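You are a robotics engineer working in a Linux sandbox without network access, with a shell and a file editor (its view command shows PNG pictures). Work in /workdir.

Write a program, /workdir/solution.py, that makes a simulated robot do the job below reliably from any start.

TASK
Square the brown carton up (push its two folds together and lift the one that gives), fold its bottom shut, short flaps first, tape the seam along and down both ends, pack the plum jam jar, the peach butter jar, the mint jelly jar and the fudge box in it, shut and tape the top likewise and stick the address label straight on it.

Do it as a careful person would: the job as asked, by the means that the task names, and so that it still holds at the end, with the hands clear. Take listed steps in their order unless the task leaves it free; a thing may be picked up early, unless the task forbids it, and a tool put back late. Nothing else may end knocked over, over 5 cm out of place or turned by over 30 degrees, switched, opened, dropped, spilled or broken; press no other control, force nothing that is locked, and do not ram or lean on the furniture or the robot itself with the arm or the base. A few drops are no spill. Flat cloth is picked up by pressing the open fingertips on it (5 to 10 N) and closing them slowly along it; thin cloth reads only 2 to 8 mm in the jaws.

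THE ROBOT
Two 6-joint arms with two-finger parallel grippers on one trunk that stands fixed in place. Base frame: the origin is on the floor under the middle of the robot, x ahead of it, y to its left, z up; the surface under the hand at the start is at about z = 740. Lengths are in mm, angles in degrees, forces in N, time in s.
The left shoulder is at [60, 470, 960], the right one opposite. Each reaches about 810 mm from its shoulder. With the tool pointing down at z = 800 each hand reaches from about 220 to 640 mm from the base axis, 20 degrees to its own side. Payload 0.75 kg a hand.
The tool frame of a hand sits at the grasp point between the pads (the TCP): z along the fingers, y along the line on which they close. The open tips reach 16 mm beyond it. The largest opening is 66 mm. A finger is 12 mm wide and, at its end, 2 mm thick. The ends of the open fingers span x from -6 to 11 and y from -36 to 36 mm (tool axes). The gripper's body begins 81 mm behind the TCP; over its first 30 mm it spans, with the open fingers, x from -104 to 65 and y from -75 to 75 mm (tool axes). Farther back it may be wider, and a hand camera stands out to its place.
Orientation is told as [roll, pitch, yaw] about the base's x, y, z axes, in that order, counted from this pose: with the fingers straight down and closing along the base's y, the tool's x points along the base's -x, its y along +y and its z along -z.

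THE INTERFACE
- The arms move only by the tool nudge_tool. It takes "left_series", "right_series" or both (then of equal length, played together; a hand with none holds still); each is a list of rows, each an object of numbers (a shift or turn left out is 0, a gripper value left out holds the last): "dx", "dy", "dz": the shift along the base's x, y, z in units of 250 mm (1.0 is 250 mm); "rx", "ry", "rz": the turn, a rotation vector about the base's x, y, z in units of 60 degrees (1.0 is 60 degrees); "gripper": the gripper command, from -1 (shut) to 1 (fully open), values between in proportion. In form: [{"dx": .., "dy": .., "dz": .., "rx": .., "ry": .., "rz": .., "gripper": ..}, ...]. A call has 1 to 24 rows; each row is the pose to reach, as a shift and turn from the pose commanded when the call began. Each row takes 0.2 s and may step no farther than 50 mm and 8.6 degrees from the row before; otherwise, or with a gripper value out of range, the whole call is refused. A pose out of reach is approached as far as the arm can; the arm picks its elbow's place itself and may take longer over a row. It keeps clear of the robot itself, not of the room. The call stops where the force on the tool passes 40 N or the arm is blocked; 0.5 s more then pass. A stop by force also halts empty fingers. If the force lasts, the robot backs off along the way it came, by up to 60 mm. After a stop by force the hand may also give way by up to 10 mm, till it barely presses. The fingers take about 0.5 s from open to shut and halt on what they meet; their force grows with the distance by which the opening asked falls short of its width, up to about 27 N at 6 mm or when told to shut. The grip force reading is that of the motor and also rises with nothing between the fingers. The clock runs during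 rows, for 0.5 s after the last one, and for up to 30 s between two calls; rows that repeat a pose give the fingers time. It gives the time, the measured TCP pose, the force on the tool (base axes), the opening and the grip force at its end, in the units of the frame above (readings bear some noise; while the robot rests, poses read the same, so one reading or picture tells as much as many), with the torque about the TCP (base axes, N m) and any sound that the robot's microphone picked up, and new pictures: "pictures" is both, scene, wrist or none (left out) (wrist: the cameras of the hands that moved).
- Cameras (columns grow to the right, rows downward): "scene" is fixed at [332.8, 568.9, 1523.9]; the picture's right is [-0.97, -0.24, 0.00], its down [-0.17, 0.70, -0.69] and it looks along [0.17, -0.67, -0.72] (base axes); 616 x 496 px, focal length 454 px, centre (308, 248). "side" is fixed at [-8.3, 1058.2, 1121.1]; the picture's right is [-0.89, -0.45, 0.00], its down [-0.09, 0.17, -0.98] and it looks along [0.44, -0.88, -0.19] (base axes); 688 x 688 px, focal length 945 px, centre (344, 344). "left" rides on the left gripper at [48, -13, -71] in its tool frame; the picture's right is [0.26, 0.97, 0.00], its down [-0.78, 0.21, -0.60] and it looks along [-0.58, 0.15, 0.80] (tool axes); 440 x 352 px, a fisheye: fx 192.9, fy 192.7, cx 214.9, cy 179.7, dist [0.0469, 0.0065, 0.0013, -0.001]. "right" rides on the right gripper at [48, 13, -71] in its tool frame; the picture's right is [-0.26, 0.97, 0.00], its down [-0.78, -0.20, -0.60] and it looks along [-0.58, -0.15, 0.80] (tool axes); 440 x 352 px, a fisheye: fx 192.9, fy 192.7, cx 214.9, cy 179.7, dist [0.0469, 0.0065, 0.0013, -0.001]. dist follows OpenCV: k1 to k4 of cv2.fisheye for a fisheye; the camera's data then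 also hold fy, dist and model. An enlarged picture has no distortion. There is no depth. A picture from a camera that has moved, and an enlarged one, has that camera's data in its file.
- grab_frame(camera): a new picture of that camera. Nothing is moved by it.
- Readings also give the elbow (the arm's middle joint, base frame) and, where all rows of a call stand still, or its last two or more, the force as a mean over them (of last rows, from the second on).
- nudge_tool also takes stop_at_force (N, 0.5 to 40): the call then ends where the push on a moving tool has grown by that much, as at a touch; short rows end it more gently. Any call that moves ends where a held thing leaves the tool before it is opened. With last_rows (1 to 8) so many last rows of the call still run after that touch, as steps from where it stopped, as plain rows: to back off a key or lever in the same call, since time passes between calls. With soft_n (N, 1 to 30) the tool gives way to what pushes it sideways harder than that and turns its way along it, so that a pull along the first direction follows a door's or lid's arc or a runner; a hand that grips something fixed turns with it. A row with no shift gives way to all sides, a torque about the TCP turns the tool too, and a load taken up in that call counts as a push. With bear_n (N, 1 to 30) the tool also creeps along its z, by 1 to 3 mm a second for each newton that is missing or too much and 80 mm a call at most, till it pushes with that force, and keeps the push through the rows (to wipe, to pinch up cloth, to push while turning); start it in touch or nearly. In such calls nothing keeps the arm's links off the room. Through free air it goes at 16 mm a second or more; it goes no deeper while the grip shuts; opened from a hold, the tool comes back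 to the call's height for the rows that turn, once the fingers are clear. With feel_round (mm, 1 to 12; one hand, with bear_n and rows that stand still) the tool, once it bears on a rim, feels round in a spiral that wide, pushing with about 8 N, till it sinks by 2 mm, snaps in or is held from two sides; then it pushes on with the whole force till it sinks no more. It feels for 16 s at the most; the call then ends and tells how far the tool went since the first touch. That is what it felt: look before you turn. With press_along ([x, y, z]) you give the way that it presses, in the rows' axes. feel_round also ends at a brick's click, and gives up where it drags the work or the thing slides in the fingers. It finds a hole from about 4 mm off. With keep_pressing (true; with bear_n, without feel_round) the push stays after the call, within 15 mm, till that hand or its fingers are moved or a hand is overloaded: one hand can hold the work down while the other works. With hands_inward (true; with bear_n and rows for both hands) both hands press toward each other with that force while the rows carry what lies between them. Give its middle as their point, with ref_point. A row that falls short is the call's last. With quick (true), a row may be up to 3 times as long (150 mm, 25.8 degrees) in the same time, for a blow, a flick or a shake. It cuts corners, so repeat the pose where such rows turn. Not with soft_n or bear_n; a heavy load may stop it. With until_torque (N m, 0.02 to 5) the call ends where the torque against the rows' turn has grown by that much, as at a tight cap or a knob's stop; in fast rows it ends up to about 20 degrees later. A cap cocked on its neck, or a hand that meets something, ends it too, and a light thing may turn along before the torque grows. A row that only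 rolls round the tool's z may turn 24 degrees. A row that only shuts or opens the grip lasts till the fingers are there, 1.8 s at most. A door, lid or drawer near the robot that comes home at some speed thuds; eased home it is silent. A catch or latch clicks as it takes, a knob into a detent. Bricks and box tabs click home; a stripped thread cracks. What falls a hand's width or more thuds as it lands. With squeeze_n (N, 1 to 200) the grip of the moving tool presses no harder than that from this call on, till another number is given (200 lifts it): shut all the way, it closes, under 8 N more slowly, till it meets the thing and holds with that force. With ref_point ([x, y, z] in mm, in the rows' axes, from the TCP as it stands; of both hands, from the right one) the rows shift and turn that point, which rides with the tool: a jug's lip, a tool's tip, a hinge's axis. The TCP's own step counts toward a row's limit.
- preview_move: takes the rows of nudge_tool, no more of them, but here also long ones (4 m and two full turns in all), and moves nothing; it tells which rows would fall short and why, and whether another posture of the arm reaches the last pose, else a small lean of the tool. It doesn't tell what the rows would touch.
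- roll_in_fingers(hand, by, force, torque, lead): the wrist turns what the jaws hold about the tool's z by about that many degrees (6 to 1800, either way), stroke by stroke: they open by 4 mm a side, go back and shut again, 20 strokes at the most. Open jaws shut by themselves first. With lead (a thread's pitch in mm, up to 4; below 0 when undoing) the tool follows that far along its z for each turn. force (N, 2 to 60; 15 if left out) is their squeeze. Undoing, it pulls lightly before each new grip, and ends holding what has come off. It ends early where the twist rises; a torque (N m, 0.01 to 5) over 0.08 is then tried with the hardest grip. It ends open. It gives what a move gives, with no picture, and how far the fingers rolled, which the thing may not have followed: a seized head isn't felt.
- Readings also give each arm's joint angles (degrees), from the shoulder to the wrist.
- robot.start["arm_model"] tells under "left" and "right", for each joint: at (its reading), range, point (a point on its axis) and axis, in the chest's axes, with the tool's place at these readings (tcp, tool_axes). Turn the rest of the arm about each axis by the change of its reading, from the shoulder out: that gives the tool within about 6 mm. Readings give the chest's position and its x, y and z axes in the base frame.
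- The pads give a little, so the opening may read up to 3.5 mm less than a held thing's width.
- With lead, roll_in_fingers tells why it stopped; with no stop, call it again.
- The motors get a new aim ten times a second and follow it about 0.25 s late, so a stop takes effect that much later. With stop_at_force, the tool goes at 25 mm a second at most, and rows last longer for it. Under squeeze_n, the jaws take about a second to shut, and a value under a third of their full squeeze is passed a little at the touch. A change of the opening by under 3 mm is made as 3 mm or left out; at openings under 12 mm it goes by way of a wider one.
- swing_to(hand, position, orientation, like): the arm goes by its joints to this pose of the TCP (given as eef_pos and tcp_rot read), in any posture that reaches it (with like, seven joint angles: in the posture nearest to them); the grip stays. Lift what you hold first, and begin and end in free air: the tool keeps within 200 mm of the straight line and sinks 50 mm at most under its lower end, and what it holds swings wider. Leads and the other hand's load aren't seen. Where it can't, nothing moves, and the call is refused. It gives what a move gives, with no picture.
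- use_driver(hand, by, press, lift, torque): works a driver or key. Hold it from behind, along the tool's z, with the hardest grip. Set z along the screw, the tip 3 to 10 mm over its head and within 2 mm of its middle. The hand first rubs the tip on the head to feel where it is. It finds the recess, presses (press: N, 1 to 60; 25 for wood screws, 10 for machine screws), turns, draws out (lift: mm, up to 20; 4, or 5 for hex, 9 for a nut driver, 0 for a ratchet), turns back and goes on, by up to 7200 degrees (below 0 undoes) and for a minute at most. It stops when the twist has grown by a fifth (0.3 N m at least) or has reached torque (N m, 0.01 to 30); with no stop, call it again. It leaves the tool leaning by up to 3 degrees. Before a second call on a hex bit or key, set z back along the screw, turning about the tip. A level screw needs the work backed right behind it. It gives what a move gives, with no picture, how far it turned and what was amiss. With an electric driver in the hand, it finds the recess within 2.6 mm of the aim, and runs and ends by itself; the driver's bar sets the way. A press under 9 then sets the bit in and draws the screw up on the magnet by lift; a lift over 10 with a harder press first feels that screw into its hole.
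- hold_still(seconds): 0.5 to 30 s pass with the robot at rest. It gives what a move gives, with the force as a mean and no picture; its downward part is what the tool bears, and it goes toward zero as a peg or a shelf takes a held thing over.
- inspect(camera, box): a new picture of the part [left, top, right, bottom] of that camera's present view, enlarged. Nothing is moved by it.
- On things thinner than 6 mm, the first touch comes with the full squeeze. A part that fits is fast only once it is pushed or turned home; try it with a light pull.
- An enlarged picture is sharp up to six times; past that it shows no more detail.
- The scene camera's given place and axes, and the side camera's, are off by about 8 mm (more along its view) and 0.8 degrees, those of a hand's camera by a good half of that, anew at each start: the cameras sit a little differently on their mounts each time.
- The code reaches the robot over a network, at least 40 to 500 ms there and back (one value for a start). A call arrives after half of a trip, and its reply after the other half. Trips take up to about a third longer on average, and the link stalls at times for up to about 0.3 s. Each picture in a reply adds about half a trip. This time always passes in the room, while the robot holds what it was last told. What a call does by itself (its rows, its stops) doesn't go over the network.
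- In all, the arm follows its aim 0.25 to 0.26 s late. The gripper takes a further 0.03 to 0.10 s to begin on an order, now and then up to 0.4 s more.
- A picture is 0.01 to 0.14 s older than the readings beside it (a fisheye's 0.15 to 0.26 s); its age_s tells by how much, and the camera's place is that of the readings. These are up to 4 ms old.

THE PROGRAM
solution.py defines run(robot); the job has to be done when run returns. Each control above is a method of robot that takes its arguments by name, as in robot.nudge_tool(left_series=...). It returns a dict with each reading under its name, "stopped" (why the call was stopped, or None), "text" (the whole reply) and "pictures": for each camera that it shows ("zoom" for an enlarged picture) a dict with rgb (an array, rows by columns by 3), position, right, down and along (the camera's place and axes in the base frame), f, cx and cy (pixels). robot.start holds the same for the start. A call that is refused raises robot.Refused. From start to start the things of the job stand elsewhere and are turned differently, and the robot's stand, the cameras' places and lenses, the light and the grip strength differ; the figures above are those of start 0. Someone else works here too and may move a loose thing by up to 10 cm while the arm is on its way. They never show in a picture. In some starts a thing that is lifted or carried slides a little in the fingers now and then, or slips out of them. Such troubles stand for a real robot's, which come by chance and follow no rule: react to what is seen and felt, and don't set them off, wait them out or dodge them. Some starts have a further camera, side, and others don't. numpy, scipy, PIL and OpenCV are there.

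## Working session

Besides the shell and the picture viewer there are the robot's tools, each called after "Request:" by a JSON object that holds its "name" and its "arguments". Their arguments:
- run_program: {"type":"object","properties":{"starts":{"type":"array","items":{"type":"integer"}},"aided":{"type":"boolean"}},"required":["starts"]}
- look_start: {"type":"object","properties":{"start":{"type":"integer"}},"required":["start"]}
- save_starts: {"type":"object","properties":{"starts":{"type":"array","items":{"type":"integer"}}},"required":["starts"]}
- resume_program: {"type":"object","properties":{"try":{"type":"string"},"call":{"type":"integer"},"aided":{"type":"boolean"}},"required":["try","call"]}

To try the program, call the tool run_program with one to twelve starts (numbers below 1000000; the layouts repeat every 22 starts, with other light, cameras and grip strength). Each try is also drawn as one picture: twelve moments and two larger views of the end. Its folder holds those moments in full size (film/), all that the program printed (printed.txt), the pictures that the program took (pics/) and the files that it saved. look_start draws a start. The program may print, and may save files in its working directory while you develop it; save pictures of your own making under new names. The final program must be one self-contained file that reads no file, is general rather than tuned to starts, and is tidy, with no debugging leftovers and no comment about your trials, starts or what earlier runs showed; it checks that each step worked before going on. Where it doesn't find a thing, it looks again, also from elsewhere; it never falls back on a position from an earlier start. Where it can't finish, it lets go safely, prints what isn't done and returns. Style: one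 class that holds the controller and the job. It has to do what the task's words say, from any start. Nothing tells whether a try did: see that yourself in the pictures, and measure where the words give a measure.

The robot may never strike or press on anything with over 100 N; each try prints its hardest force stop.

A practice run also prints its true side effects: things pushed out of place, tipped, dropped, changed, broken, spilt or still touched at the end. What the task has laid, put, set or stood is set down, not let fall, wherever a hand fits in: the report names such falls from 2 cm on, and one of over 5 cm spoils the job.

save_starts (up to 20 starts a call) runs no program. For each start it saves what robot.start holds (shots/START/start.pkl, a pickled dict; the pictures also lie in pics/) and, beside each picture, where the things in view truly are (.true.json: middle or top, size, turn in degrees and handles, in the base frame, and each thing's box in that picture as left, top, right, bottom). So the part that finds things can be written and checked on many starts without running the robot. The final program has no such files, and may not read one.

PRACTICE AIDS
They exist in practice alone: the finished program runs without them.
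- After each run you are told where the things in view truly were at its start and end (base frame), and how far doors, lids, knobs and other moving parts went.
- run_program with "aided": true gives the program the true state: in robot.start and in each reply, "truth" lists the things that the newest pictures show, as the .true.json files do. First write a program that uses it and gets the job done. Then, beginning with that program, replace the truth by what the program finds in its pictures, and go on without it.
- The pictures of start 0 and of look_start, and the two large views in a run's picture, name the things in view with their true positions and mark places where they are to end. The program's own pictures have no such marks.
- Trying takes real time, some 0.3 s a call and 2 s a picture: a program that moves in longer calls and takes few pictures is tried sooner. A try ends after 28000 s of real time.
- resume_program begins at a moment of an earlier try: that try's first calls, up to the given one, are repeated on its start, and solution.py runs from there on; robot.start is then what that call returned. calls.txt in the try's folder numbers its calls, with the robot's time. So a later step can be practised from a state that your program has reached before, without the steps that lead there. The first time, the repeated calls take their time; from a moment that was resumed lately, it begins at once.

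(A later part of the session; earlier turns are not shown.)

```bash
cd /workdir && cat src/n_shut.py src/q_rescue.py
```

```text
    # ------------------------------------------------------------------ folding

    def hold_short_flaps(self):
        """Folds both short flaps in; the right hand's open fingers end up one on each."""
        def near(angle, out=0):
            x, z = on_flap(HALF_LENGTH, angle, 45, out)
            return self.at(-x, 18, z - 4, hand(-15, 45), 0)

        def far(angle, out=0):
            x, z = on_flap(HALF_LENGTH, angle, min(52 + angle / 3, 66), out)
            return self.at(x - 33, -14, z - 4, hand(90, 55 + min(angle, 90) / 5, 180), 66)

        for side, (point, rot, opening) in (('left', near(0, 25)), ('right', far(0, 25))):
            self.swing(side, within_reach(side, (point + Z * 70, rot)))
            self.go(side, (point, rot, opening))
        self.settle('left', 'right')
        self.move(left=[near(a) for a in (0, 15, 30, 45, 60, 75, 90, 98)],
                  right=[far(a) for a in (0, 10, 20, 30, 40, 50, 60, 70)], speed=50)
        self.trace('near')
        self.go('right', far(85), far(100), speed=40)
        self.trace('far')
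        self.go('left', near(80), near(70, 30), self.at(-170, 60, 120, hand(-15, 45)), speed=80)
        self.trace('both')

    def left_flap(self, angle, out=0):
        y, z = on_flap(HALF_WIDTH, angle, 56, out)
        return self.at(-20, y, z + 3, HOLDING, 0)

    def right_flap(self, angle, out=0):
        y, z = on_flap(HALF_WIDTH, angle, 54, out)
        return self.at(-62, -y, z + 3, hand(108, 50, 180), 0)

    def fold_long_flaps(self, *sides):
        """Pushes the long flaps on these sides down, till the hands rest on the top."""
        flaps = {side: self.left_flap if side == 'left' else self.right_flap for side in sides}
        for side, flap in flaps.items():
            point, rot, _ = flap(0, 25)
            self.swing(side, within_reach(side, (point + Z * 70, rot)))
            self.go(side, flap(0, 25))
        self.settle(*sides)
        self.move(**{side: [flap(a) for a in (0, 15, 30, 45, 60, 75, 90, 112 if side == 'left' else 105)]
                     for side, flap in flaps.items()}, speed=50)
        self.trace('folded', *sides)
        expect(all(4 < self.give(side) < 32 for side in sides), 'a long flap would not fold')

    def hold_seam(self):
        """The left hand goes from its flap across the seam and holds both; the right lets go."""
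        self.go('left', self.left_flap(75), self.at(-20, 0, 22, HOLDING), self.at(-20, -17, 12, HOLDING),
                self.at(-20, -17, -26, HOLDING), speed=50)
        self.go('right', self.right_flap(80, 20), self.at(-62, -120, 100, hand(108, 50, 180), 50))
        self.trace('hold')
        self.find_carton(self.shape, sides=['right'])
        expect(14 < self.give('left') < 39 and self.bends[1] > 45, 'the long flaps were not held down')

    def shut_top(self):
        """Ends with the left hand across the seam, holding both long flaps."""
        if self.bends[0] < 25:
            self.hold_short_flaps()
            self.fold_long_flaps('left')
            self.shift('right', Z * 100)
        else:
            self.fold_long_flaps('left')
        self.fold_long_flaps('right')
        self.hold_seam()

    def pinch(self, angle, back=0, *opening):
        """The left hand on the near end of the left long flap, which is bent by this angle."""
        x, y, z = Y * HALF_WIDTH + rx(angle) @ vec(-70 - back, 0, 48)
        return self.at(x, y, z, rx(angle) @ hand(0, 8), *opening)

    def turn_carton(self, heading):
        """Takes the carton by its left long flap to the work place. Gives the flap's angle."""
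        (start, yaw), bend = self.things[CARTON], self.bends[0] * (self.bends[0] > 12)
        place, path = self.work_place() + Z * start[2], []
        for t in np.linspace(1, 0, 7):
            self.things[CARTON] = start + (place - start) * t, yaw + (heading - yaw) * t
            path.insert(0, self.pinch(bend))
        point, rot = self.pinch(bend, 70)
        self.swing('left', (point + Z * 40, rot), *path)
        self.go('left', self.pinch(bend, 50, 44 - bend / 4))
        self.settle('left')
        self.go('left', self.pinch(bend), speed=60)
        self.grip('left', 0)
        self.trace('pinched')
        expect(.8 < self.opening('left') < 8, 'the long flap was not gripped')
        self.go('left', *path, speed=60, turn=20)
        self.things[CARTON] = place, heading
        self.trace('turned')
        return bend

    def leave_flap(self, angle):
        self.go('left', self.pinch(angle, 0, 30), self.pinch(angle), self.pinch(angle, 60), speed=50)
        self.shift('left', vec(0, 40, 60), 0)

    def shut_bottom(self):
        """Turns the carton by one long flap, folds the other, then that one, and holds both."""
        centre, yaw = self.things[CARTON]
        placed = max(math.dist(centre[:2], self.work_place()[:2]) / 3, abs(yaw - SEAM)) < 11 + 2 * self.tries
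        if self.bends[0] > 62 or placed and min(self.bends[:2]) > 25:
            self.fold_long_flaps(*SIGN)
            return self.hold_seam()
        if self.tries and max(self.bends[:2]) < 25:
            if yaw > -75:
                self.leave_flap(self.turn_carton(-90))
                self.find_carton('inverted')
            self.crease()
            self.find_carton('inverted')
        bend = self.turn_carton(SEAM)
        self.find_carton('inverted', sides=['right'])
        self.fold_long_flaps('right')
        self.go('left', *[self.pinch(a) for a in (0, 20, 40, 60, 72) if a >= bend], self.pinch(45), speed=50)
        self.trace('rolled')
        self.leave_flap(45)
        self.swing('left', self.at(-20, 90, 110, HOLDING))
        self.go('left', self.left_flap(40, 15), self.left_flap(45), self.left_flap(60), speed=50)
        return self.hold_seam()

    def on_wall(self, k, place, angle, second, lift=0, y=69):
        """Open fingertips on a long wall of the carton, tipped by `angle` from bottom up.

        They hold only while they stand nearly square to the wall, so they ride with it.
        """
        centre, yaw = place
        c, s = cos_sin(angle)
        axes = rz(yaw) @ ry(-angle)
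        middle = vec(*centre[:2], TABLE + 86 * abs(c) + 103 * s + lift)
        return tips_at(middle + axes @ vec(52, k * y, 0 if second else 63),
                       axes @ ry(180 * second) @ hand(-k * 90, 11), 66)

    def flip_place(self):
        """Where the hands have room to set the carton down the right way up."""
        def cost(place):
            hands = [hand_outline(side, self.on_wall(k, place, 180, 1, 0, 80), 66)
                     for side, k in SIGN.items()]
            return (3 * max(0, 12 - self.clearance(np.vstack(hands), [CARTON]))
                    + np.linalg.norm(place[0] - self.work_place()))

        return min(((self.work_place() + (x, y, 0), SEAM + 3) for x in (0, -10, -20)
                    for y in range(-25, 26, 5)), key=cost)

    def tip_over(self, before, after):
        """Squeezes the carton between both hands and gives it a quarter turn."""
        start, place, second = self.find_carton(before, after), self.flip_place(), before == 'lying'
        if self.shape == after:
            return True

        def wall(k, t, lift=0, y=69):
            between = [a + (b - a) * t for a, b in zip(start, place)]
            return self.on_wall(k, between, 90 * (second + t), second, lift, y)

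        for side, k in SIGN.items():
            self.swing(side, wall(k, 0, 60, 110), wall(k, 0), wall(k, .5), wall(k, 1))
        self.both(lambda k: [wall(k, 0, 0, 92)])
        self.settle(*SIGN)
        self.both(lambda k: [wall(k, 0, 3)], speed=30)
        self.trace('squeezed')
        expect(140 < self.span() < 175, 'the carton was not held between the hands')
        grip = np.mean([self.pose(side)[0][2] - wall(k, 0)[0][2] for side, k in SIGN.items()])
        self.both(lambda k: [wall(k, t, 22) for t in np.linspace(0, 1, 7)], speed=70, turn=25)
        self.trace('turned', round(grip, 1))
        self.move(**{side: [self.shifted(side, Z * (wall(k, 1, grip - 2)[0][2] - self.pose(side)[0][2]))]
                     for side, k in SIGN.items()}, speed=30)
        self.trace('set down')
        self.both(lambda k: [wall(k, 1, 0, 88), wall(k, 1, 60, 100), wall(k, 1, 110, 150)], speed=80)
        self.shape, self.things[CARTON] = after, place
        return False

    # ------------------------------------------------------------------ fetching what has fallen

    def take_hold(self, side, way, opening):
        """Goes through the poses of a way, each time making sure of its place, and shuts the fingers."""
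        self.swing(side, within_reach(side, way[0]))
        self.grip(side, opening)
        for pose in way[1:]:
            self.settle(side)
            self.go(side, pose, speed=60)
        self.grip(side, 0, squeeze_n=200)

    @staticmethod
    def from_above(side, pose, before):
        return [within_reach(side, (before[0] + Z * up, before[1])) for up in (120, 0)] + [pose]

    def seat_jar(self, name, rest):
        """Takes a jar that has dropped into the carton to its slot, with the hand set to fit in."""
        def room(side, turn, pitch):
            outline = hand_outline(side, self.in_carton(side, x, -SIGN[side] * y, level, turn, pitch), 64)
            local = (outline - centre) @ rz(yaw)
            off_walls = local[:, 2].clip(0) / 2 - outside(local, 0, 0, HALF_LENGTH, HALF_WIDTH, 0)
            return min(8, self.clearance(outline, [name, CARTON]), np.maximum(off_walls, local[:, 2] - 74).min())

        (centre, yaw), level = self.things[CARTON], TABLE + BOTTOM + 60
        x, y, _ = (self.things[name][0] - centre) @ rz(yaw)
        side, turn, pitch = max(
            itertools.product([side for side in SIGN if self.has_slot(side, name)], range(-45, 46, 15),
                              (PACK_PITCH, 70, 78)), key=lambda way: room(*way) - abs(way[1]) / 45 - way[2] / 8)
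        if rest == 'lying' or room(side, turn, pitch) < -15:
            raise Unfinished(f'the {name} fell into the carton, where no hand gets at it')
        way = [self.in_carton(side, 0, ENTRY[name], level + up) for up in (190, 45)]
        way += [self.in_carton(side, x, -SIGN[side] * y, level + up, turn, pitch) for up in (42, 0)]
        self.trace('! seat', side, round(x), round(y), turn, pitch, room(side, turn, pitch))
        self.take_hold(side, way, 64)
        expect(self.holds(side, name), f'the {name} was not gripped')
        self.payload[side], self.held, self.way_back = .2, (name, side), [way[-1]]
        self.carry(self.shifted(side, Z * 30), speed=40)
        self.put_in_slot(name, side, level, pitch)

    def rescue_jar(self, name, rest):
        """Takes a jar that has fallen over and stands it up at a free spot.

        One that the hand can't take from the lid's end is first laid down with its lid nearer.
        """
        def poses(centre, axes, pitch, roll):
            rot = axes @ hand(0, pitch, roll)
            point = centre + axes[:, 2] * 12 - rot[:, 2] * 8
            return (point, rot), (point - 45 * rot[:, 2], rot)

        def best(side, options):
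            return min(((self.strain(name, side, way), way) for way in options), key=lambda way: way[0])

        (centre, yaw), ways = self.things[name], []
        for side in filter(lambda side: self.has_slot(side, name), SIGN):
            spot = self.free_spot(name, side)
            inward = bearing(SHOULDER[side] - spot)
            for hold in itertools.product((-55, -40, -20, 0, 24, 32, 40, 50, 62, 76, 90), (0, 180)):
                upright = hold[0] > 0
                cost, take = best(side, [poses(centre, rz(yaw) @ RESTS[name][rest][0] @ rz(a), *hold)
                                         for a in range(0, 360, 15)])
                more, put = best(side, [poses(spot + Z * 33, rz(a), *hold) for a in range(0, 360, 15)]
                                 if upright else
                                 [poses(spot + Z * 26, rz(inward + a) @ ry(90) @ rz(over), *hold)
                                  for a in range(-90, 91, 30) for over in (0, 180)])
                ways.append((cost + more + 50 * (not upright), side, spot, take, put[0]))
        cost, side, spot, take, (point, rot) = min(ways, key=lambda way: way[0])
        self.trace('! rescue', side, cost, take[0][1][:, 2] * 10, take[0][1][:, 0] * 10, rot[:, 2], spot)
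        if cost > 240:
            raise Unfinished(f'the {name} fell where no hand gets at it')
        self.take_hold(side, self.from_above(side, *take), 66)
        expect(self.holds(side, name), f'the {name} was not gripped')
        self.payload[side], self.held, self.way_back = .2, (name, side), [take[0]]
        self.carry(self.shifted(side, Z * 200 + (take[1][0] - take[0][0]) * (1, 1, 0)), speed=80)
        self.turn_to(side, within_reach(side, (point + Z * 200, rot)))
        self.way_back = [(point, rot)]
        self.put(name, spot, 0)
        self.carry((point + Z * 15, rot), speed=80)
        self.set_down(point - Z, 66)
        self.go(side, (point - 45 * rot[:, 2], rot), speed=60)
        self.rise(side)

    def laying_down(self, roll, angle):
        """The hand on the end of the handle, with the gun's nose at its place and its end raised."""
        centre, yaw = self.gun_place
        c, s = cos_sin(angle)
        point = vec(*centre[:2], TABLE) + rz(yaw) @ vec(153 - 292 * c, -GUN_CENTRE[1], 292 * s + 29 * c)
        return point, hand(yaw, 84 - angle / 2, roll)

    def fetch_gun(self, rest):
        """Carries the fallen gun back, or first draws it to where its handle can be taken."""
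        (centre, yaw), (turn, height), ways = self.things[GUN], RESTS[GUN][rest], [(math.inf,)]
        centre, axes = vec(*centre[:2], TABLE + height), rz(yaw) @ turn
        for lean, pitch, roll in itertools.product((-10, 0, 10), range(40, 141, 10), (0, 180)):
            rot = rz(yaw) @ rx(lean) @ hand(0, pitch, roll)
            point = centre - axes @ (X * 45 + GUN_CENTRE) - rot[:, 2] * 4
            poses, end = ((point, rot), (point - 45 * rot[:, 2], rot)), 180 * (rot[:, 1] @ axes[:, 1] < 0)
            if rest != 'standing' and all(
                    joint_room(self.postures('right', self.laying_down(end, a))[0]) > 3 for a in (0, 80)):
                ways.append((self.strain(GUN, 'right', poses, 48, 0) + (abs(lean) + abs(pitch - 90)) / 4,
                             poses, end))
        cost, *way = min(ways, key=lambda way: way[0])
        self.trace('! fetch', cost)
        if cost > 60 and self.draw_gun(centre, axes, rest == 'standing'):
            return
        if not way:
            raise Unfinished('the tape gun fell out of reach')
        self.carry_gun_back(axes[:, 0], *way)

    def draw_gun(self, centre, axes, standing):
        """Draws the gun along, if it can be reached.

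        It is taken by its nose, or by fingertips pressed on its roll, which also lays it flat.
        """
        def awkward(shift):
            room = min(self.clearance(outline + shift * t, [GUN]) for t in (.5, 1))
            return abs(math.dist((handle + shift)[:2], SHOULDER['right'][:2]) - 500) + 3 * max(0, 30 - room)

        handle, top, nose = (centre + axes @ (part - GUN_CENTRE) for part in (0, ROLL, ROLLER))
        top[2], ways = TABLE + (106 if standing else 55), []
        outline = rectangle(140, 50, 20) @ rz(self.things[GUN][1]).T + (*centre[:2], TABLE)
        for side in SIGN:
            heading = bearing(top - SHOULDER[side])
            for nearer, pitch in itertools.product((0, 20, 40)[:3 - standing], (66, 75)):
                point, rot = tips_at(top - rz(heading) @ X * nearer, hand(heading, pitch))
                ways.append((nearer - pitch / 4, side, [(point - Z * 12, rot), (point + Z * 30, rot)], 0))
            for lean, pitch, roll in itertools.product((-20, 0, 20), (45, 65, 90, 115), (0, 180)):
                for rot in (axes @ rx(lean + over) @ hand(180, pitch, roll) for over in (0, 180)):
                    ways.append((70 + abs(lean), side, [(nose - rot[:, 2] * back, rot) for back in (12, 60)], 66))
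        cost, side, (near, far), opening = min(
            ((cost + self.strain(GUN, *way, 0), *way) for cost, *way in ways), key=lambda way: way[0])
        if cost == math.inf:
            return False
        shift = min([axes[:, 2] * k * 70 for k in (1, -1)] if standing and not opening else
                    [rz(a) @ X * length for a in range(0, 360, 15) for length in (60, 130)], key=awkward)
        self.trace('! draw', side, round(cost), opening, near[1][:, 2] * 10, shift)
        self.take_hold(side, self.from_above(side, near, far), opening)
        self.trace('took')
        self.go(side, within_reach(side, self.shifted(side, shift)), speed=50)
        self.trace('drawn')
        self.let_go(side, opening)
        self.go(side, within_reach(side, self.shifted(side, far[0] - near[0])))
        self.rise(side, 980)
        self.put(GUN, centre + shift, self.things[GUN][1])
        return True

    @staticmethod
    def drawn_in(point, distance):
        """The point, brought to within this distance of the right shoulder as seen from above."""
        out = (point - SHOULDER['right']) * (1, 1, 0)
        return point - unit(out) * max(0, np.linalg.norm(out) - distance)

    def carry_gun_back(self, along, poses, roll):
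        """Lifts the gun by the end of its handle till it hangs, and lays it down nose first."""
        self.take_hold('right', self.from_above('right', *poses), 48)
        expect(self.holds('right', GUN), 'the tape gun was not gripped')
        point, rot = self.goal('right')
        upright = rz(bearing(rot[:, 1]) - 90) @ DOWN
        self.payload['right'] = .45
        for angle in (20, 45, 70):
            c, s = cos_sin(angle)
            raised = self.drawn_in(point + along * 280 * (1 - c) + Z * 280 * s, 700 - 3 * angle)
            self.go('right', within_reach('right', (raised, upright)), speed=80)
            self.trace('raised', angle)
        above = vec(*self.drawn_in(self.gun_place[0], 430)[:2], 1120)
        self.go('right', (vec(*self.drawn_in(raised, 450)[:2], 1120), upright), (above, upright), speed=80)
        self.trace('hanging')
        self.turn_to('right', (above, hand(self.gun_place[1], 90, roll)))
        point, rot = self.laying_down(roll, 80)
        self.go('right', (point + Z * 60, rot), speed=80)
        self.settle('right', within=4)
        self.trace('over')
        self.go('right', *[self.laying_down(roll, a) for a in range(80, -1, -10)], speed=60)
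        self.put(GUN, *self.gun_place)
        self.leave_gun()

    def retrieve(self):
        """Finds the thing that has left the fingers, and sets it where it can be taken as usual."""
        name = self.lost
        if self.shape == 'upright':
            self.find_carton('upright')
        for _ in range(7):
            side = 'left' if self.things[name][0][1] > 100 * (name == GUN) else 'right'
            self.park(SIDE[-SIGN[side]])
            rest = self.search(name, side, 240 if name == GUN else 170)
            self.park(side)
            centre, yaw = self.things[name]
            if name == GUN and (rest or abs(wrap(yaw - self.gun_place[1])) > 20
                                or math.dist(centre[:2], self.gun_place[0][:2]) > 50):
                self.fetch_gun(rest)
                continue
            if name in JARS and self.inside(centre):
                self.seat_jar(name, rest)
            elif name == FUDGE and self.inside(centre):
                self.packed[name] = side
            elif rest:
                self.rescue_jar(name, rest)
                continue
            self.lost = None
            return
        raise Unfinished(f'the {name} could not be fetched')
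```

```bash
cd /workdir && cat src/j_find.py && sed -n 1,80p src/a_geometry.py
```

```text
    # ------------------------------------------------------------------ finding things

    def tour(self, side, stations):
        """Pictures from those of these joint angles that the arm can get to."""
        views = []
        for q in stations:
            if self.hand_room(side, q) > 35 and self.sweeps_clear(side, self.aim[side], q):
                with contextlib.suppress(self.robot.Refused):
                    self.swing_joints(side, q)
                    views.append(self.look(side))
        return views

    def survey(self):
        """Looks round with both hands, calibrates the arms from the pictures and finds all things."""
        views = []
        for side in SIGN:
            self.swing_joints(side, TOUR[-1])
        for aside, margin in ((0, .12), (8, .06), (-8, 0)):
            for side in SIGN:
                views += self.tour(side, TOUR + aside * vec(1, 0, 0, 0, 0, 1))
            if self.calibrate(views) > 300:
                self.balance_colours(views)
                if self.find_all(views) > margin:
                    return True
        raise Unfinished('not all things for the job were found')

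    def find_all(self, views):
        """Notes where each thing is; gives by how much the poorest find is better than needed."""
        fits = {}
        for name in (CARTON, GUN, LABEL, FUDGE):
            fits[name], centre, yaw = self.locate(name, views, *WHOLE_TABLE, range(0, 360, 10))
            self.put(name, centre, wrap(yaw))
        lids = []
        for _ in range(7):
            lids.append(self.locate(JARS[0], views, *WHOLE_TABLE, [0], [lid[1] for lid in lids]))
        lids = [(fit - (self.clearance(vec(*centre[:2], TABLE)[None], JARS) < 10), centre,
                 self.glass_tint(views, centre)) for fit, centre, _ in lids]
        for name in JARS:
            fits[name], centre = max(((fit + min(.1, .45 - math.dist(tint, GLASS[name])), centre)
                                      for fit, centre, tint in lids), key=lambda jar: jar[0])
            self.put(name, centre, 0)
        self.things[CARTON][0][2] = TABLE
        self.gun_home = self.gun_place = self.things[GUN]
        self.table = self.top_view(views, TABLE_GRID)
        self.trace('! found', *[f'{name[:4]} {fit:.2f}' for name, fit in fits.items()])
        return min(fit - LIKENESS[name] for name, fit in fits.items())

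    def glass_tint(self, views, centre):
        """The tint of a jar's contents, as the views show it from the side."""
        seen = [np.ones((1, 4))]
        for view in views:
            toward = view['eye'] - centre
            wall = np.array([[vec(*centre[:2], z) + rz(bearing(toward) + a) @ X * 25
                              for a in range(-30, 31, 15)] for z in range(750, 791, 8)])
            if unit(toward)[2] < .8 and np.linalg.norm(toward) < 650:
                seen.append(self.sample(view, self.tints(view), wall).reshape(-1, 4))
        seen = np.vstack(seen)
        seen = seen[seen[:, 3] > .99, :3]
        return np.median(seen[seen[:, 2] <= np.percentile(seen[:, 2], 60)], axis=0)

    def put(self, name, centre, yaw):
        self.things[name] = centre, yaw
        if name == LABEL:
            self.things[FEEDER] = centre + rz(yaw) @ Y * 26, yaw

    def is_bare(self, spot):
        """Whether the survey showed nothing but table round this spot."""
        tints = self.table[outside(TABLE_GRID, *spot[:2], 0, 0, 55) < 0]
        return (np.abs(tints) > (.15, .15, .3)).any(1).mean() < .1

    def still_there(self, name, side):
        """Looks at a thing from where the hand is. False if it has moved; it is then found anew."""
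        centre, yaw = self.things[name]
        yaws = [0] if name in JARS else yaw + vec(-6, 0, 6)
        fit, seen, turn = self.locate_again(name, [self.look(side)], centre, (9, 9), yaws)
        self.trace('! seen', name, round(fit, 2), seen - centre, turn - yaw)
        if fit > LIKENESS[name] and np.linalg.norm((seen - centre)[:2]) < 12:
            if self.pose(side)[0][2] > seen[2] + 90:
                self.put(name, seen, turn)
            return True
        self.rise(side)
        if self.search(name, side):
            self.lost = name
            raise Mishap(f'the {name} had fallen over')
        seen, turn = self.things[name]
        if name == GUN and math.dist(seen[:2], centre[:2]) > 35:
            self.gun_home = self.gun_home[0] + seen - centre, turn
        return False

    def search(self, name, side, span=130):
        """Finds a thing again, near where it was or anywhere. If it has fallen over, tells how."""
        centre, yaw = self.things[name]
        others = [self.things[other][0] for other in JARS if other != name]
        yaws = [0] if name in JARS else yaw + np.arange(0, 360, 10)
        views, area = [], (centre, (span, span))
        stations = [(centre, 0, 50, 75), (centre, 45, 160, 75), (centre, -45, 160, 75), None]
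        if self.shape == 'upright':
            stations.insert(1 - self.inside(centre), (self.things[CARTON][0], 0, 0, 90))
        for station in stations:
            if station is None:
                views, area = views + self.tour(side, TOUR), FAR_AND_WIDE
            else:
                target, turn, back, pitch = station
                heading = bearing(target - SHOULDER[side]) + turn
                point = vec(*target[:2], 1010 if back else 975) - rz(heading) @ X * back
                point[0] = max(point[0], 270)
                self.swing(side, within_reach(side, (point, hand(heading, pitch))))
                self.grip(side, 66)
                views.append(self.look(side))
            fit, seen, turned = max((self.locate_again(name, some, *area, yaws, others)
                                     for some in (views, views[-1:])), key=lambda find: find[0])
            self.trace('! searched', name, round(fit, 2), seen - centre, turned - yaw)
            if name in RESTS and fit < .6:
                if len(views) < 3:
                    continue
                distinct, rest, *place = self.fit_fallen(name, views, *area)
                self.trace('! fallen', round(distinct, 2), rest, *place)
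                if rest and distinct > .5:
                    self.put(name, *place)
                    return rest
            if fit > LIKENESS[name] + .08:
                return self.put(name, seen, turned)
        raise Unfinished(f'the {name} was not found again')

    def watch(self, sides, turn=0):
        """Takes the hands to where they see the carton whole, from above and past their fingers."""
        centre = self.things[CARTON][0]
        target = vec(min(centre[0], 430), .7 * centre[1], TABLE + BLOCKS[self.shape][0][-1] * .55)
        for side in sides:
            heading = turn - 60 * SIGN[side]
            rot = hand(heading, 60)
            eye = target - hand(heading, 51)[:, 2] * 400
            self.swing(side, within_reach(side, (eye - rot @ vec(48, 0, -71), rot)))
        self.move(**{side: [self.shifted(side, 0, 66)] for side in sides})

    def find_carton(self, *shapes, sides=tuple(SIGN)):
        """Sees which of these shapes the carton has, where it is and how it is bent."""
        if self.seen_at == self.reply['time'] and self.shape in shapes:
            return self.things[CARTON]
        self.views = []
        for turn in (0, 20, -20):
            self.watch(sides, turn)
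            self.views += [self.look(side) for side in sides]
            _, x, purity, shape = max((self.fit_carton(self.views, shape) + (shape,) for shape in shapes),
                                      key=lambda fit: fit[0])
            self.trace('! carton', shape, x[:4], x[4:].round(), round(purity, 2))
            if purity > (.3 if shape == 'upright' else .6):
                self.shape, self.skew, self.bends = shape, np.r_[x, 0][3], x[4:]
                self.things[CARTON], self.seen_at = (vec(*x[:2], RIMS[shape]), x[2]), self.reply['time']
                return self.things[CARTON]
        raise Unfinished('the carton was not found as it should be')

    def measure_gun(self):
        grip, purity = self.fit_gun(self.look('right'))
        self.trace('! grip', grip[0], to_rotvec(grip[1] @ GUN_GRIP[1].T), round(purity, 2))
        if purity > .5:
            pivot = to_rotvec(grip[1] @ GUN_GRIP[1].T)[1]
            self.gun_grip = grip[0] * (1, 0, 1), ry(pivot) @ GUN_GRIP[1]
"""Builds a flat carton up, packs it, tapes it shut and labels it.

Lengths are in mm and angles in degrees. A pose is a pair (position, rotation matrix) in the
base frame; a waypoint may add the opening of the jaws as a third item.
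"""
import contextlib
import itertools
import math
import re

import cv2
import numpy as np
from scipy.optimize import least_squares, minimize
from scipy.spatial.transform import Rotation


def vec(*values):
    return np.array(values, float)


X, Y, Z = np.eye(3)
DOWN = np.diag([-1., 1., -1.])
SIGN = {'left': 1, 'right': -1}
SIDE = {k: side for side, k in SIGN.items()}
SHOULDER = {'left': vec(60, 470, 960), 'right': vec(60, -470, 960)}
UPPER_ARM, FOREARM, HAND, FINGERTIP = 305.9, 300., 199.7, 16.
FINGER_TAPER = 18
JOINT_LOW = vec(-175, -104, 2, -175, -105, -175)
JOINT_HIGH = vec(175, 70, 178, 175, 126, 175)
# Friction and sag leave each joint within this band round its command, before any load.
PLAY_LOW = vec(-.12, -.3, -.05, -.2, 0, -.17)
PLAY_HIGH = vec(.15, .75, .75, .2, .3, .15)
TABLE = 740.
PLATFORM = 185, 835  # front edge and top of the robot's own stand


def unit(v):
    v = np.asarray(v, float)
    return v / np.linalg.norm(v, axis=-1, keepdims=True)


def cos_sin(angle):
    return math.cos(math.radians(angle)), math.sin(math.radians(angle))


def bearing(v):
    return math.degrees(math.atan2(v[1], v[0]))


def wrap(angle, period=360):
    return (angle + period / 2) % period - period / 2


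def rx(angle):
    c, s = cos_sin(angle)
    return np.array([[1, 0, 0], [0, c, -s], [0, s, c]])


def ry(angle):
    c, s = cos_sin(angle)
    return np.array([[c, 0, s], [0, 1, 0], [-s, 0, c]])


def rz(angle):
    c, s = cos_sin(angle)
    return np.array([[c, -s, 0], [s, c, 0], [0, 0, 1]])


def from_rotvec(v):
    return Rotation.from_rotvec(v, degrees=True).as_matrix()


def to_rotvec(rot):
    return Rotation.from_matrix(rot).as_rotvec(degrees=True)


def blend(a, b, t):
    return a[0] + (b[0] - a[0]) * t, from_rotvec(to_rotvec(b[1] @ a[1].T) * t) @ a[1]
```

```bash
cd /workdir && sed -n 80,305p src/a_geometry.py; grep -n "def at\b\|def at(\|def work_place" -A10 src/*.py | head -50
```

```text
def apart(a, b):
    """Distance and angle between two poses."""
    return np.linalg.norm(a[0] - b[0]), np.linalg.norm(to_rotvec(a[1] @ b[1].T))


def hand(heading, pitch=90, roll=0):
    """Fingers pointing along `heading`, `pitch` below level, rolled about their own axis.

    Unrolled, the jaws close on a level line and the camera hangs on the near, lower side.
    """
    return rz(heading) @ ry(pitch - 90) @ DOWN @ rz(roll)


def tips_at(point, rot, *opening):
    return (point - rot[:, 2] * FINGERTIP, rot) + opening


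def forward(side, q):
    k = -SIGN[side]
    waist = rz(k * q[0])
    elbow = SHOULDER[side] + waist @ ry(q[1] - 78.79) @ X * UPPER_ARM
    forearm = waist @ ry(q[1] + q[2] - 90)
    end = forearm @ rx(k * q[3]) @ ry(q[4]) @ rx(k * q[5])
    rot = np.c_[-end[:, 2], end[:, 1], end[:, 0]]
    return elbow + forearm[:, 0] * FOREARM + rot[:, 2] * HAND, rot


def inverse(side, point, rot):
    """Joint angles for both postures of the wrist; a wrist out of reach is drawn in."""
    k = -SIGN[side]
    wrist = point - rot[:, 2] * HAND - SHOULDER[side]
    d = min(np.linalg.norm(wrist), UPPER_ARM + FOREARM - 1)
    rise = math.degrees(math.atan2(wrist[2], math.hypot(wrist[0], wrist[1])))
    up = math.degrees(math.acos((UPPER_ARM**2 + d * d - FOREARM**2) / (2 * UPPER_ARM * d)))
    down = math.degrees(math.acos((FOREARM**2 + d * d - UPPER_ARM**2) / (2 * FOREARM * d)))
    arm = [k * bearing(wrist), 78.79 - rise - up, 11.21 + up + down]
    m = (rz(bearing(wrist)) @ ry(down - rise)).T @ np.c_[rot[:, 2], rot[:, 1], -rot[:, 0]]
    bend = math.degrees(math.acos(np.clip(m[0, 0], -1, 1)))
    first, last = bearing((-m[2, 0], m[1, 0])), bearing((m[0, 2], m[0, 1]))
    return [vec(*arm, k * first, bend, k * last),
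            vec(*arm, k * wrap(first + 180), -bend, k * wrap(last + 180))]


def joint_room(q):
    return min((q - JOINT_LOW).min(), (JOINT_HIGH - q).min())


def reach(side, point, rot):
    return np.linalg.norm(point - rot[:, 2] * HAND - SHOULDER[side])


def shoulder_load(q, payload):
    """Torque in N m that the arm and a payload in kg put on the shoulder."""
    upper, fore = UPPER_ARM * cos_sin(q[1] - 78.79)[0], FOREARM * cos_sin(q[1] + q[2] - 90)[0]
    tool = (ry(q[1] + q[2] - 90) @ rx(q[3]) @ ry(q[4]))[0, 0]
    return (2.29 * upper + 1.42 * fore + 100 * tool + payload * (upper + fore + HAND * tool)) / 102


def within_reach(side, pose):
    """The pose, with the hand leant toward its shoulder as far as the arm needs."""
    point, rot = pose[:2]
    for _ in range(30):
        if reach(side, point, rot) < 590:
            break
        rot = from_rotvec(2 * unit(np.cross(rot[:, 2], point - SHOULDER[side]))) @ rot
    return (point, rot) + pose[2:]


def hand_outline(side, pose, opening):
    """Points on fingers, rail, cameras and wrist, for keeping the hand off things."""
    half = [(x * k, opening / 2 + y, z) for k in (1, -1)
            for x, y, z in ((6, 2, 16), (15, 13, -12), (24, 24, -40), (22, 24, -72))]
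    half += [(x * k, y, z) for k in (1, -1) for x, y, z in (
        (15, 75, -80), (23, 40, -80), (30, 0, -80), (15, 75, -102), (30, 30, -140), (35, 35, -200))]
    half += [(-100, 21, -92), (-110, 21, -118), (-80, 21, -102), (-50, 21, -112)]
    lens = [(x, y - 13 * SIGN[side], z) for y in (-15, 15) for x, z in ((65, -74), (44, -60))]
    return pose[0] + np.r_[half, np.array(half) * (1, -1, 1), lens] @ pose[1].T


def outside(points, x, y, half_x, half_y, rounding):
    """How far points lie outside a rounded rectangle, seen from above."""
    out = np.abs(points[..., :2] - (x, y)) - (half_x, half_y)
    return np.linalg.norm(np.maximum(out, 0), axis=-1) + np.minimum(out.max(-1), 0) - rounding


def level_grid(centre, half_x, half_y, step):
    x, y = (np.arange(-(half // step), half // step + 1) * step for half in (half_x, half_y))
    return np.stack(np.meshgrid(x, y, [0], indexing='ij'), -1)[:, :, 0] + centre


def block_distance(points, blocks, centre, yaw):
    """Least distance from points to a thing made of rounded blocks; below 0 inside it."""
    local = (points - (*centre[:2], TABLE)) @ rz(yaw)
    least = math.inf
    for *shape, height in blocks:
        least = min(least, np.maximum(outside(local, *shape), local[:, 2] - height).min())
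    return least


def rectangle(half_x, half_y, z=0):
    """Points all round a level rectangle."""
    t = np.linspace(-1, 1, 12, endpoint=False)
    ring = np.r_[np.c_[t, t * 0 + 1], np.c_[t * 0 + 1, -t]]
    return np.c_[np.r_[ring, -ring] * (half_x, half_y), np.full(48, z)]


def cuboid(half_x, half_y, low, high):
    return np.array(list(itertools.product((-half_x, half_x), (-half_y, half_y), (low, high))), float)


def cylinder(x, y, radius, low, high):
    return np.array([vec(x, y, z) + rz(a) @ X * radius for a in range(0, 360, 12) for z in (low, high)])


def carton_panels(shape, x, y, yaw, skew=0, *bends):
    """The carton as panels of four corners each, with its walls `skew` off square.

    The bends are those of the upper flaps: the long left and right, the short near and far one.
    """
    if shape == 'flat':
        panels = cuboid(121, HALF_FLAT, 2, 9)[np.array([(0, 2, 4, 6), (1, 3, 5, 7)])]
    elif shape == 'tube':
        c, s = cos_sin(90 - skew)
        ring = [(102, 1), (102 - 149 * c, 2 + 149 * s), (-102 - 149 * c, 2 + 149 * s), (-102, 1)]
        panels = [[(end, *corner) for end in (-121, 121) for corner in pair]
                  for pair in zip(ring, ring[1:] + ring[:1])]
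    elif shape == 'lying':
        panels = cuboid(86, 76, 0, 206)[np.array(
            [(0, 1, 2, 3), (0, 1, 4, 5), (2, 3, 6, 7), (1, 3, 5, 7), (0, 2, 4, 6)])]
    else:
        panels = []
        for turn, bend in zip((0, 180, 90, 270), bends):
            hinge, half, top = (HALF_LENGTH, 76, -4) if turn % 180 else (HALF_WIDTH, 103, 0)
            top += RIMS[shape] - TABLE
            c, s = cos_sin(bend)
            wall = [(end, hinge + 1.5, z) for z in (0, top) for end in (-half, half)]
            flap = [(end, hinge - r * s + c, top + r * c + s)
                    for r in (0, 73) for end in (3 - half, half - 3)]
            panels += list([wall, flap] @ rz(turn).T)
        panels = panels @ np.array([X, Y + X * cos_sin(skew)[1], Z])
    return panels @ rz(yaw).T + (x, y, TABLE)


def on_flap(hinge, angle, radius, out=0):
    """Distance from the carton's middle, and height, of a point on the outer face of a flap."""
    c, s = cos_sin(angle)
    return hinge - radius * s + (2 + out) * c, radius * c + (2 + out) * s


CARTON, GUN, FEEDER, FUDGE = 'brown carton', 'tape gun', 'label feeder', 'fudge box'
LABEL, STUCK, TIPPED = 'address label', 'label on the carton', 'fudge box with a plain face up'
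TAPES = {'inverted': 'tape on the bottom', 'upright': 'tape on the top'}
JARS = 'plum jam jar', 'peach butter jar', 'mint jelly jar'
ITEMS = *JARS, FUDGE
# Each thing as rounded blocks: x and y of the middle, half length, half width, rounding, height.
BLOCKS = {'flat': [(0, 0, 122, 174, 0, 12)], 'tube': [(0, -15, 122, 118, 0, 152)],
          'inverted': [(0, 0, 103, 76, 0, 245)], 'lying': [(0, 0, 86, 76, 0, 206)],
          'upright': [(0, 0, 103, 76, 0, 174)],
          GUN: [(36, 8, 0, 0, 54, 58), (-90, -16, 68, 14, 0, 48), (60, -30, 94, 32, 0, 58)],
          FEEDER: [(0, 0, 60, 59, 0, 76)], LABEL: [(0, 0, 38, 57, 0, 76)],
          FUDGE: [(0, 0, 40, 22.5, 0, 40)], **{jar: [(0, 0, 0, 0, 26, 66)] for jar in JARS}}
# For each shape of the carton: the height of its walls' top.
RIMS = {'flat': TABLE, 'tube': TABLE, 'inverted': 911, 'lying': 946, 'upright': 840}
# Tints against the table: warmth (red over blue), redness and brightness, as logarithms.
BROWN, ORANGE, RED, GOLD = (.45, 0, 0), (.9, 0, -.25), (.85, .8, -.35), (.35, 0, .25)
WHITE, CREAM, SLATE, SHADE = (-.08, 0, .45), (.08, 0, .4), (-.1, 0, -.35), (.45, 0, -.5)
# How each thing looks from above: layers of (height, [rounded rectangle and its tint]).
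PATTERNS = {
    CARTON: [(749, [(0, 0, 122, 174, 0, BROWN), (86, 27, 36, 2.5, 0, SHADE),
                    (-86, 27, 36, 2.5, 0, SHADE)])],
    GUN: [(796, [(36, 8, 0, 0, 53, ORANGE), (36, 8, 0, 0, 37, RED)]),
          (779, [(-93, -17, 65, 12, 0, RED)])],
    LABEL: [(815, [(0, 26, 52, 52, 0, SLATE), (0, 0, 38, 57, 0, WHITE), (0, -14, 33, 6.5, 0, RED)])],
    STUCK: [(840, [(0, 0, 38, 57, 0, vec(*WHITE) - BROWN), (0, -14, 33, 6.5, 0, vec(*RED) - BROWN)])],
    **{tape: [(RIMS[shape], [(0, 0, 100, 24, 0, vec(*ORANGE) - BROWN)])] for shape, tape in TAPES.items()},
    FUDGE: [(780, [(0, 0, 40, 22.5, 0, RED), (0, 0, 40, 15.5, 0, CREAM)])],
    TIPPED: [(782, [(0, 0, 40, 21, 0, CREAM)])],
    **{jar: [(806, [(0, 0, 0, 0, 25, GOLD), (0, 0, 0, 0, 17, WHITE)])] for jar in JARS}}
GLASS = dict(zip(JARS, ((.18, .3, -.95), (.95, .05, -.55), (.08, -.68, -.55))))
# What tells a colour: sums of warmth, redness and brightness with these weights exceed a bound.
SIGNS = {RED: [(0, 1, 0, .45)], ORANGE: [(1, 0, 0, .5), (0, -1, 0, -.45)],
         BROWN: [(1, 0, 0, .25), (0, -1, 0, -.45)], GOLD: [(1, 0, 0, .17), (-1, 0, 0, -.78), (0, -1, 0, -.15)],
         **dict(zip(GLASS.values(), ([(0, 1.3, -.25, .3)], [(1, 0, 0, .7)], [(-.3, -1, 0, .22)])))}
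LIKENESS = {CARTON: .4, GUN: .4, LABEL: .33, STUCK: .45, FUDGE: .5, **dict.fromkeys(JARS, .46)}
WHOLE_TABLE, FAR_AND_WIDE = (vec(510, -40, TABLE), (270, 600)), (vec(580, -40, TABLE), (340, 640))
TABLE_GRID = level_grid(WHOLE_TABLE[0], 280, 660, 5)
WIDTHS = {GUN: 23, FUDGE: 44, **{jar: 52 for jar in JARS}}
HALF_LENGTH, HALF_WIDTH, HALF_FLAT, BOTTOM = 101.5, 74.5, 174., 7
PACK_PITCH = 62
ENTRY = {FUDGE: 31, **dict.fromkeys(JARS, 37)}  # how far past the carton's middle an item goes in
SEAM = -25  # the seam's heading at which the right arm bears the gun best
HOLDING = hand(-75, 38, 180)
# The gun's frame: from the handle's middle toward the roller, toward the roll, and across.
GUN_CENTRE, ROLL, ROLLER = vec(94.3, 17.2, 0), vec(130, 25, 0), vec(234, -35, 0)
GUN_GRIP = vec(46, 0, -1), hand(180, 84)
# The coloured parts of the things that can fall over; a part without a colour only hides others.
SOLIDS = {GUN: [(RED, cuboid(65, 10, -15, 15)), (ORANGE, cylinder(130, 25, 53, -27, 28)),
                (RED, cylinder(130, 25, 37, 27, 27)), (RED, cylinder(130, 25, 37, -26, -26)),
                (None, vec((55, -25, -28), (55, 25, -28), (150, 30, -28), (240, -25, -28), (235, -48, -28)))],
          **{jar: [(GLASS[jar], cylinder(0, 0, 26, -33, 21)), (GOLD, cylinder(0, 0, 25, 22, 33)),
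                   (None, cylinder(0, 0, 17, 33, 33))] for jar in JARS}}
# How these things can rest: their turn, and the height of their middle.
RESTS = {GUN: {None: (np.eye(3), 29), 'flipped': (rx(180), 26), 'standing': (ry(-20.5) @ rx(-90), 49)},
         **dict.fromkeys(JARS, {None: (np.eye(3), 33), 'lying': (ry(90), 26), 'flipped': (rx(180), 33)})}
# For each shape of the carton: likely skews and bends.
LIKELY = {'flat': [()], 'tube': [(80,), (50,), (15,)], 'lying': [()], **dict.fromkeys(
    ('inverted', 'upright'),
    [(0, 0, 0, 0, 0), (0, 0, 0, 85, 85), (0, 50, 50, 90, 90), (0, 88, 88, 90, 90)])}
# Joint angles from which a hand's camera sees the table, with every joint well exercised.
TOUR = np.array([
    (50, -15, 125, -45, 40, -115), (75, 25, 75, -65, 100, -120), (45, 15, 70, -15, 45, -160),
    (25, -15, 130, 60, 20, -160), (50, -25, 140, -45, 20, -40), (60, -20, 155, -130, 55, -15),
    (60, 25, 65, -30, 90, -15), (35, 0, 80, -10, 80, 35), (55, 35, 35, -15, 100, 50),
    (25, 35, 40, 50, 95, 40), (-5, 20, 60, 30, 110, -20), (-35, -35, 150, 85, 80, 40),
    (0, 15, 90, 0, 110, -70), (-10, -10, 110, 0, 100, 0), (0, -15, 105, 0, 70, 0)], float)


class Unfinished(Exception):
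    """A step could not be done."""


class Mishap(Unfinished):
    """Something went wrong that another try may mend."""


src/k_open.py:4:    def at(self, x, y, z, rot, *opening):
src/k_open.py-5-        """Fingertips at a place in the carton's frame."""
src/k_open.py-6-        centre, yaw = self.things[CARTON]
src/k_open.py-7-        return tips_at(centre + rz(yaw) @ vec(x, y, z), rz(yaw) @ rot, *opening)
src/k_open.py-8-
src/k_open.py-9-    def gap(self):
src/k_open.py-10-        """The y of the gun's left side and of the feeder's right side."""
src/k_open.py-11-        (gun, _), (feeder, yaw) = self.things[GUN], self.things[FEEDER]
src/k_open.py-12-        return gun[1] + 65, feeder[1] - np.abs(cos_sin(yaw)).sum() * 60
src/k_open.py-13-
src/k_open.py:14:    def work_place(self):
src/k_open.py-15-        """Where the carton stands for taping and packing."""
src/k_open.py-16-        low, high = self.gap()
src/k_open.py-17-        return vec(400, max(min(-5, high - 190), low + 130, -35), 0)
src/k_open.py-18-
src/k_open.py-19-    @staticmethod
src/k_open.py-20-    def on_fold(k, inward, z, lean=None):
src/k_open.py-21-        """Place and attitude of open fingers at the flat carton's left (1) or right (-1) fold."""
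src/k_open.py-22-        lean = 14.5 - 1.5 * k if lean is None else lean
src/k_open.py-23-        return 0, k * (HALF_FLAT - inward), z + 10.5 * cos_sin(lean)[1], hand(-k * 90, 90 - lean)
src/k_open.py-24-
```

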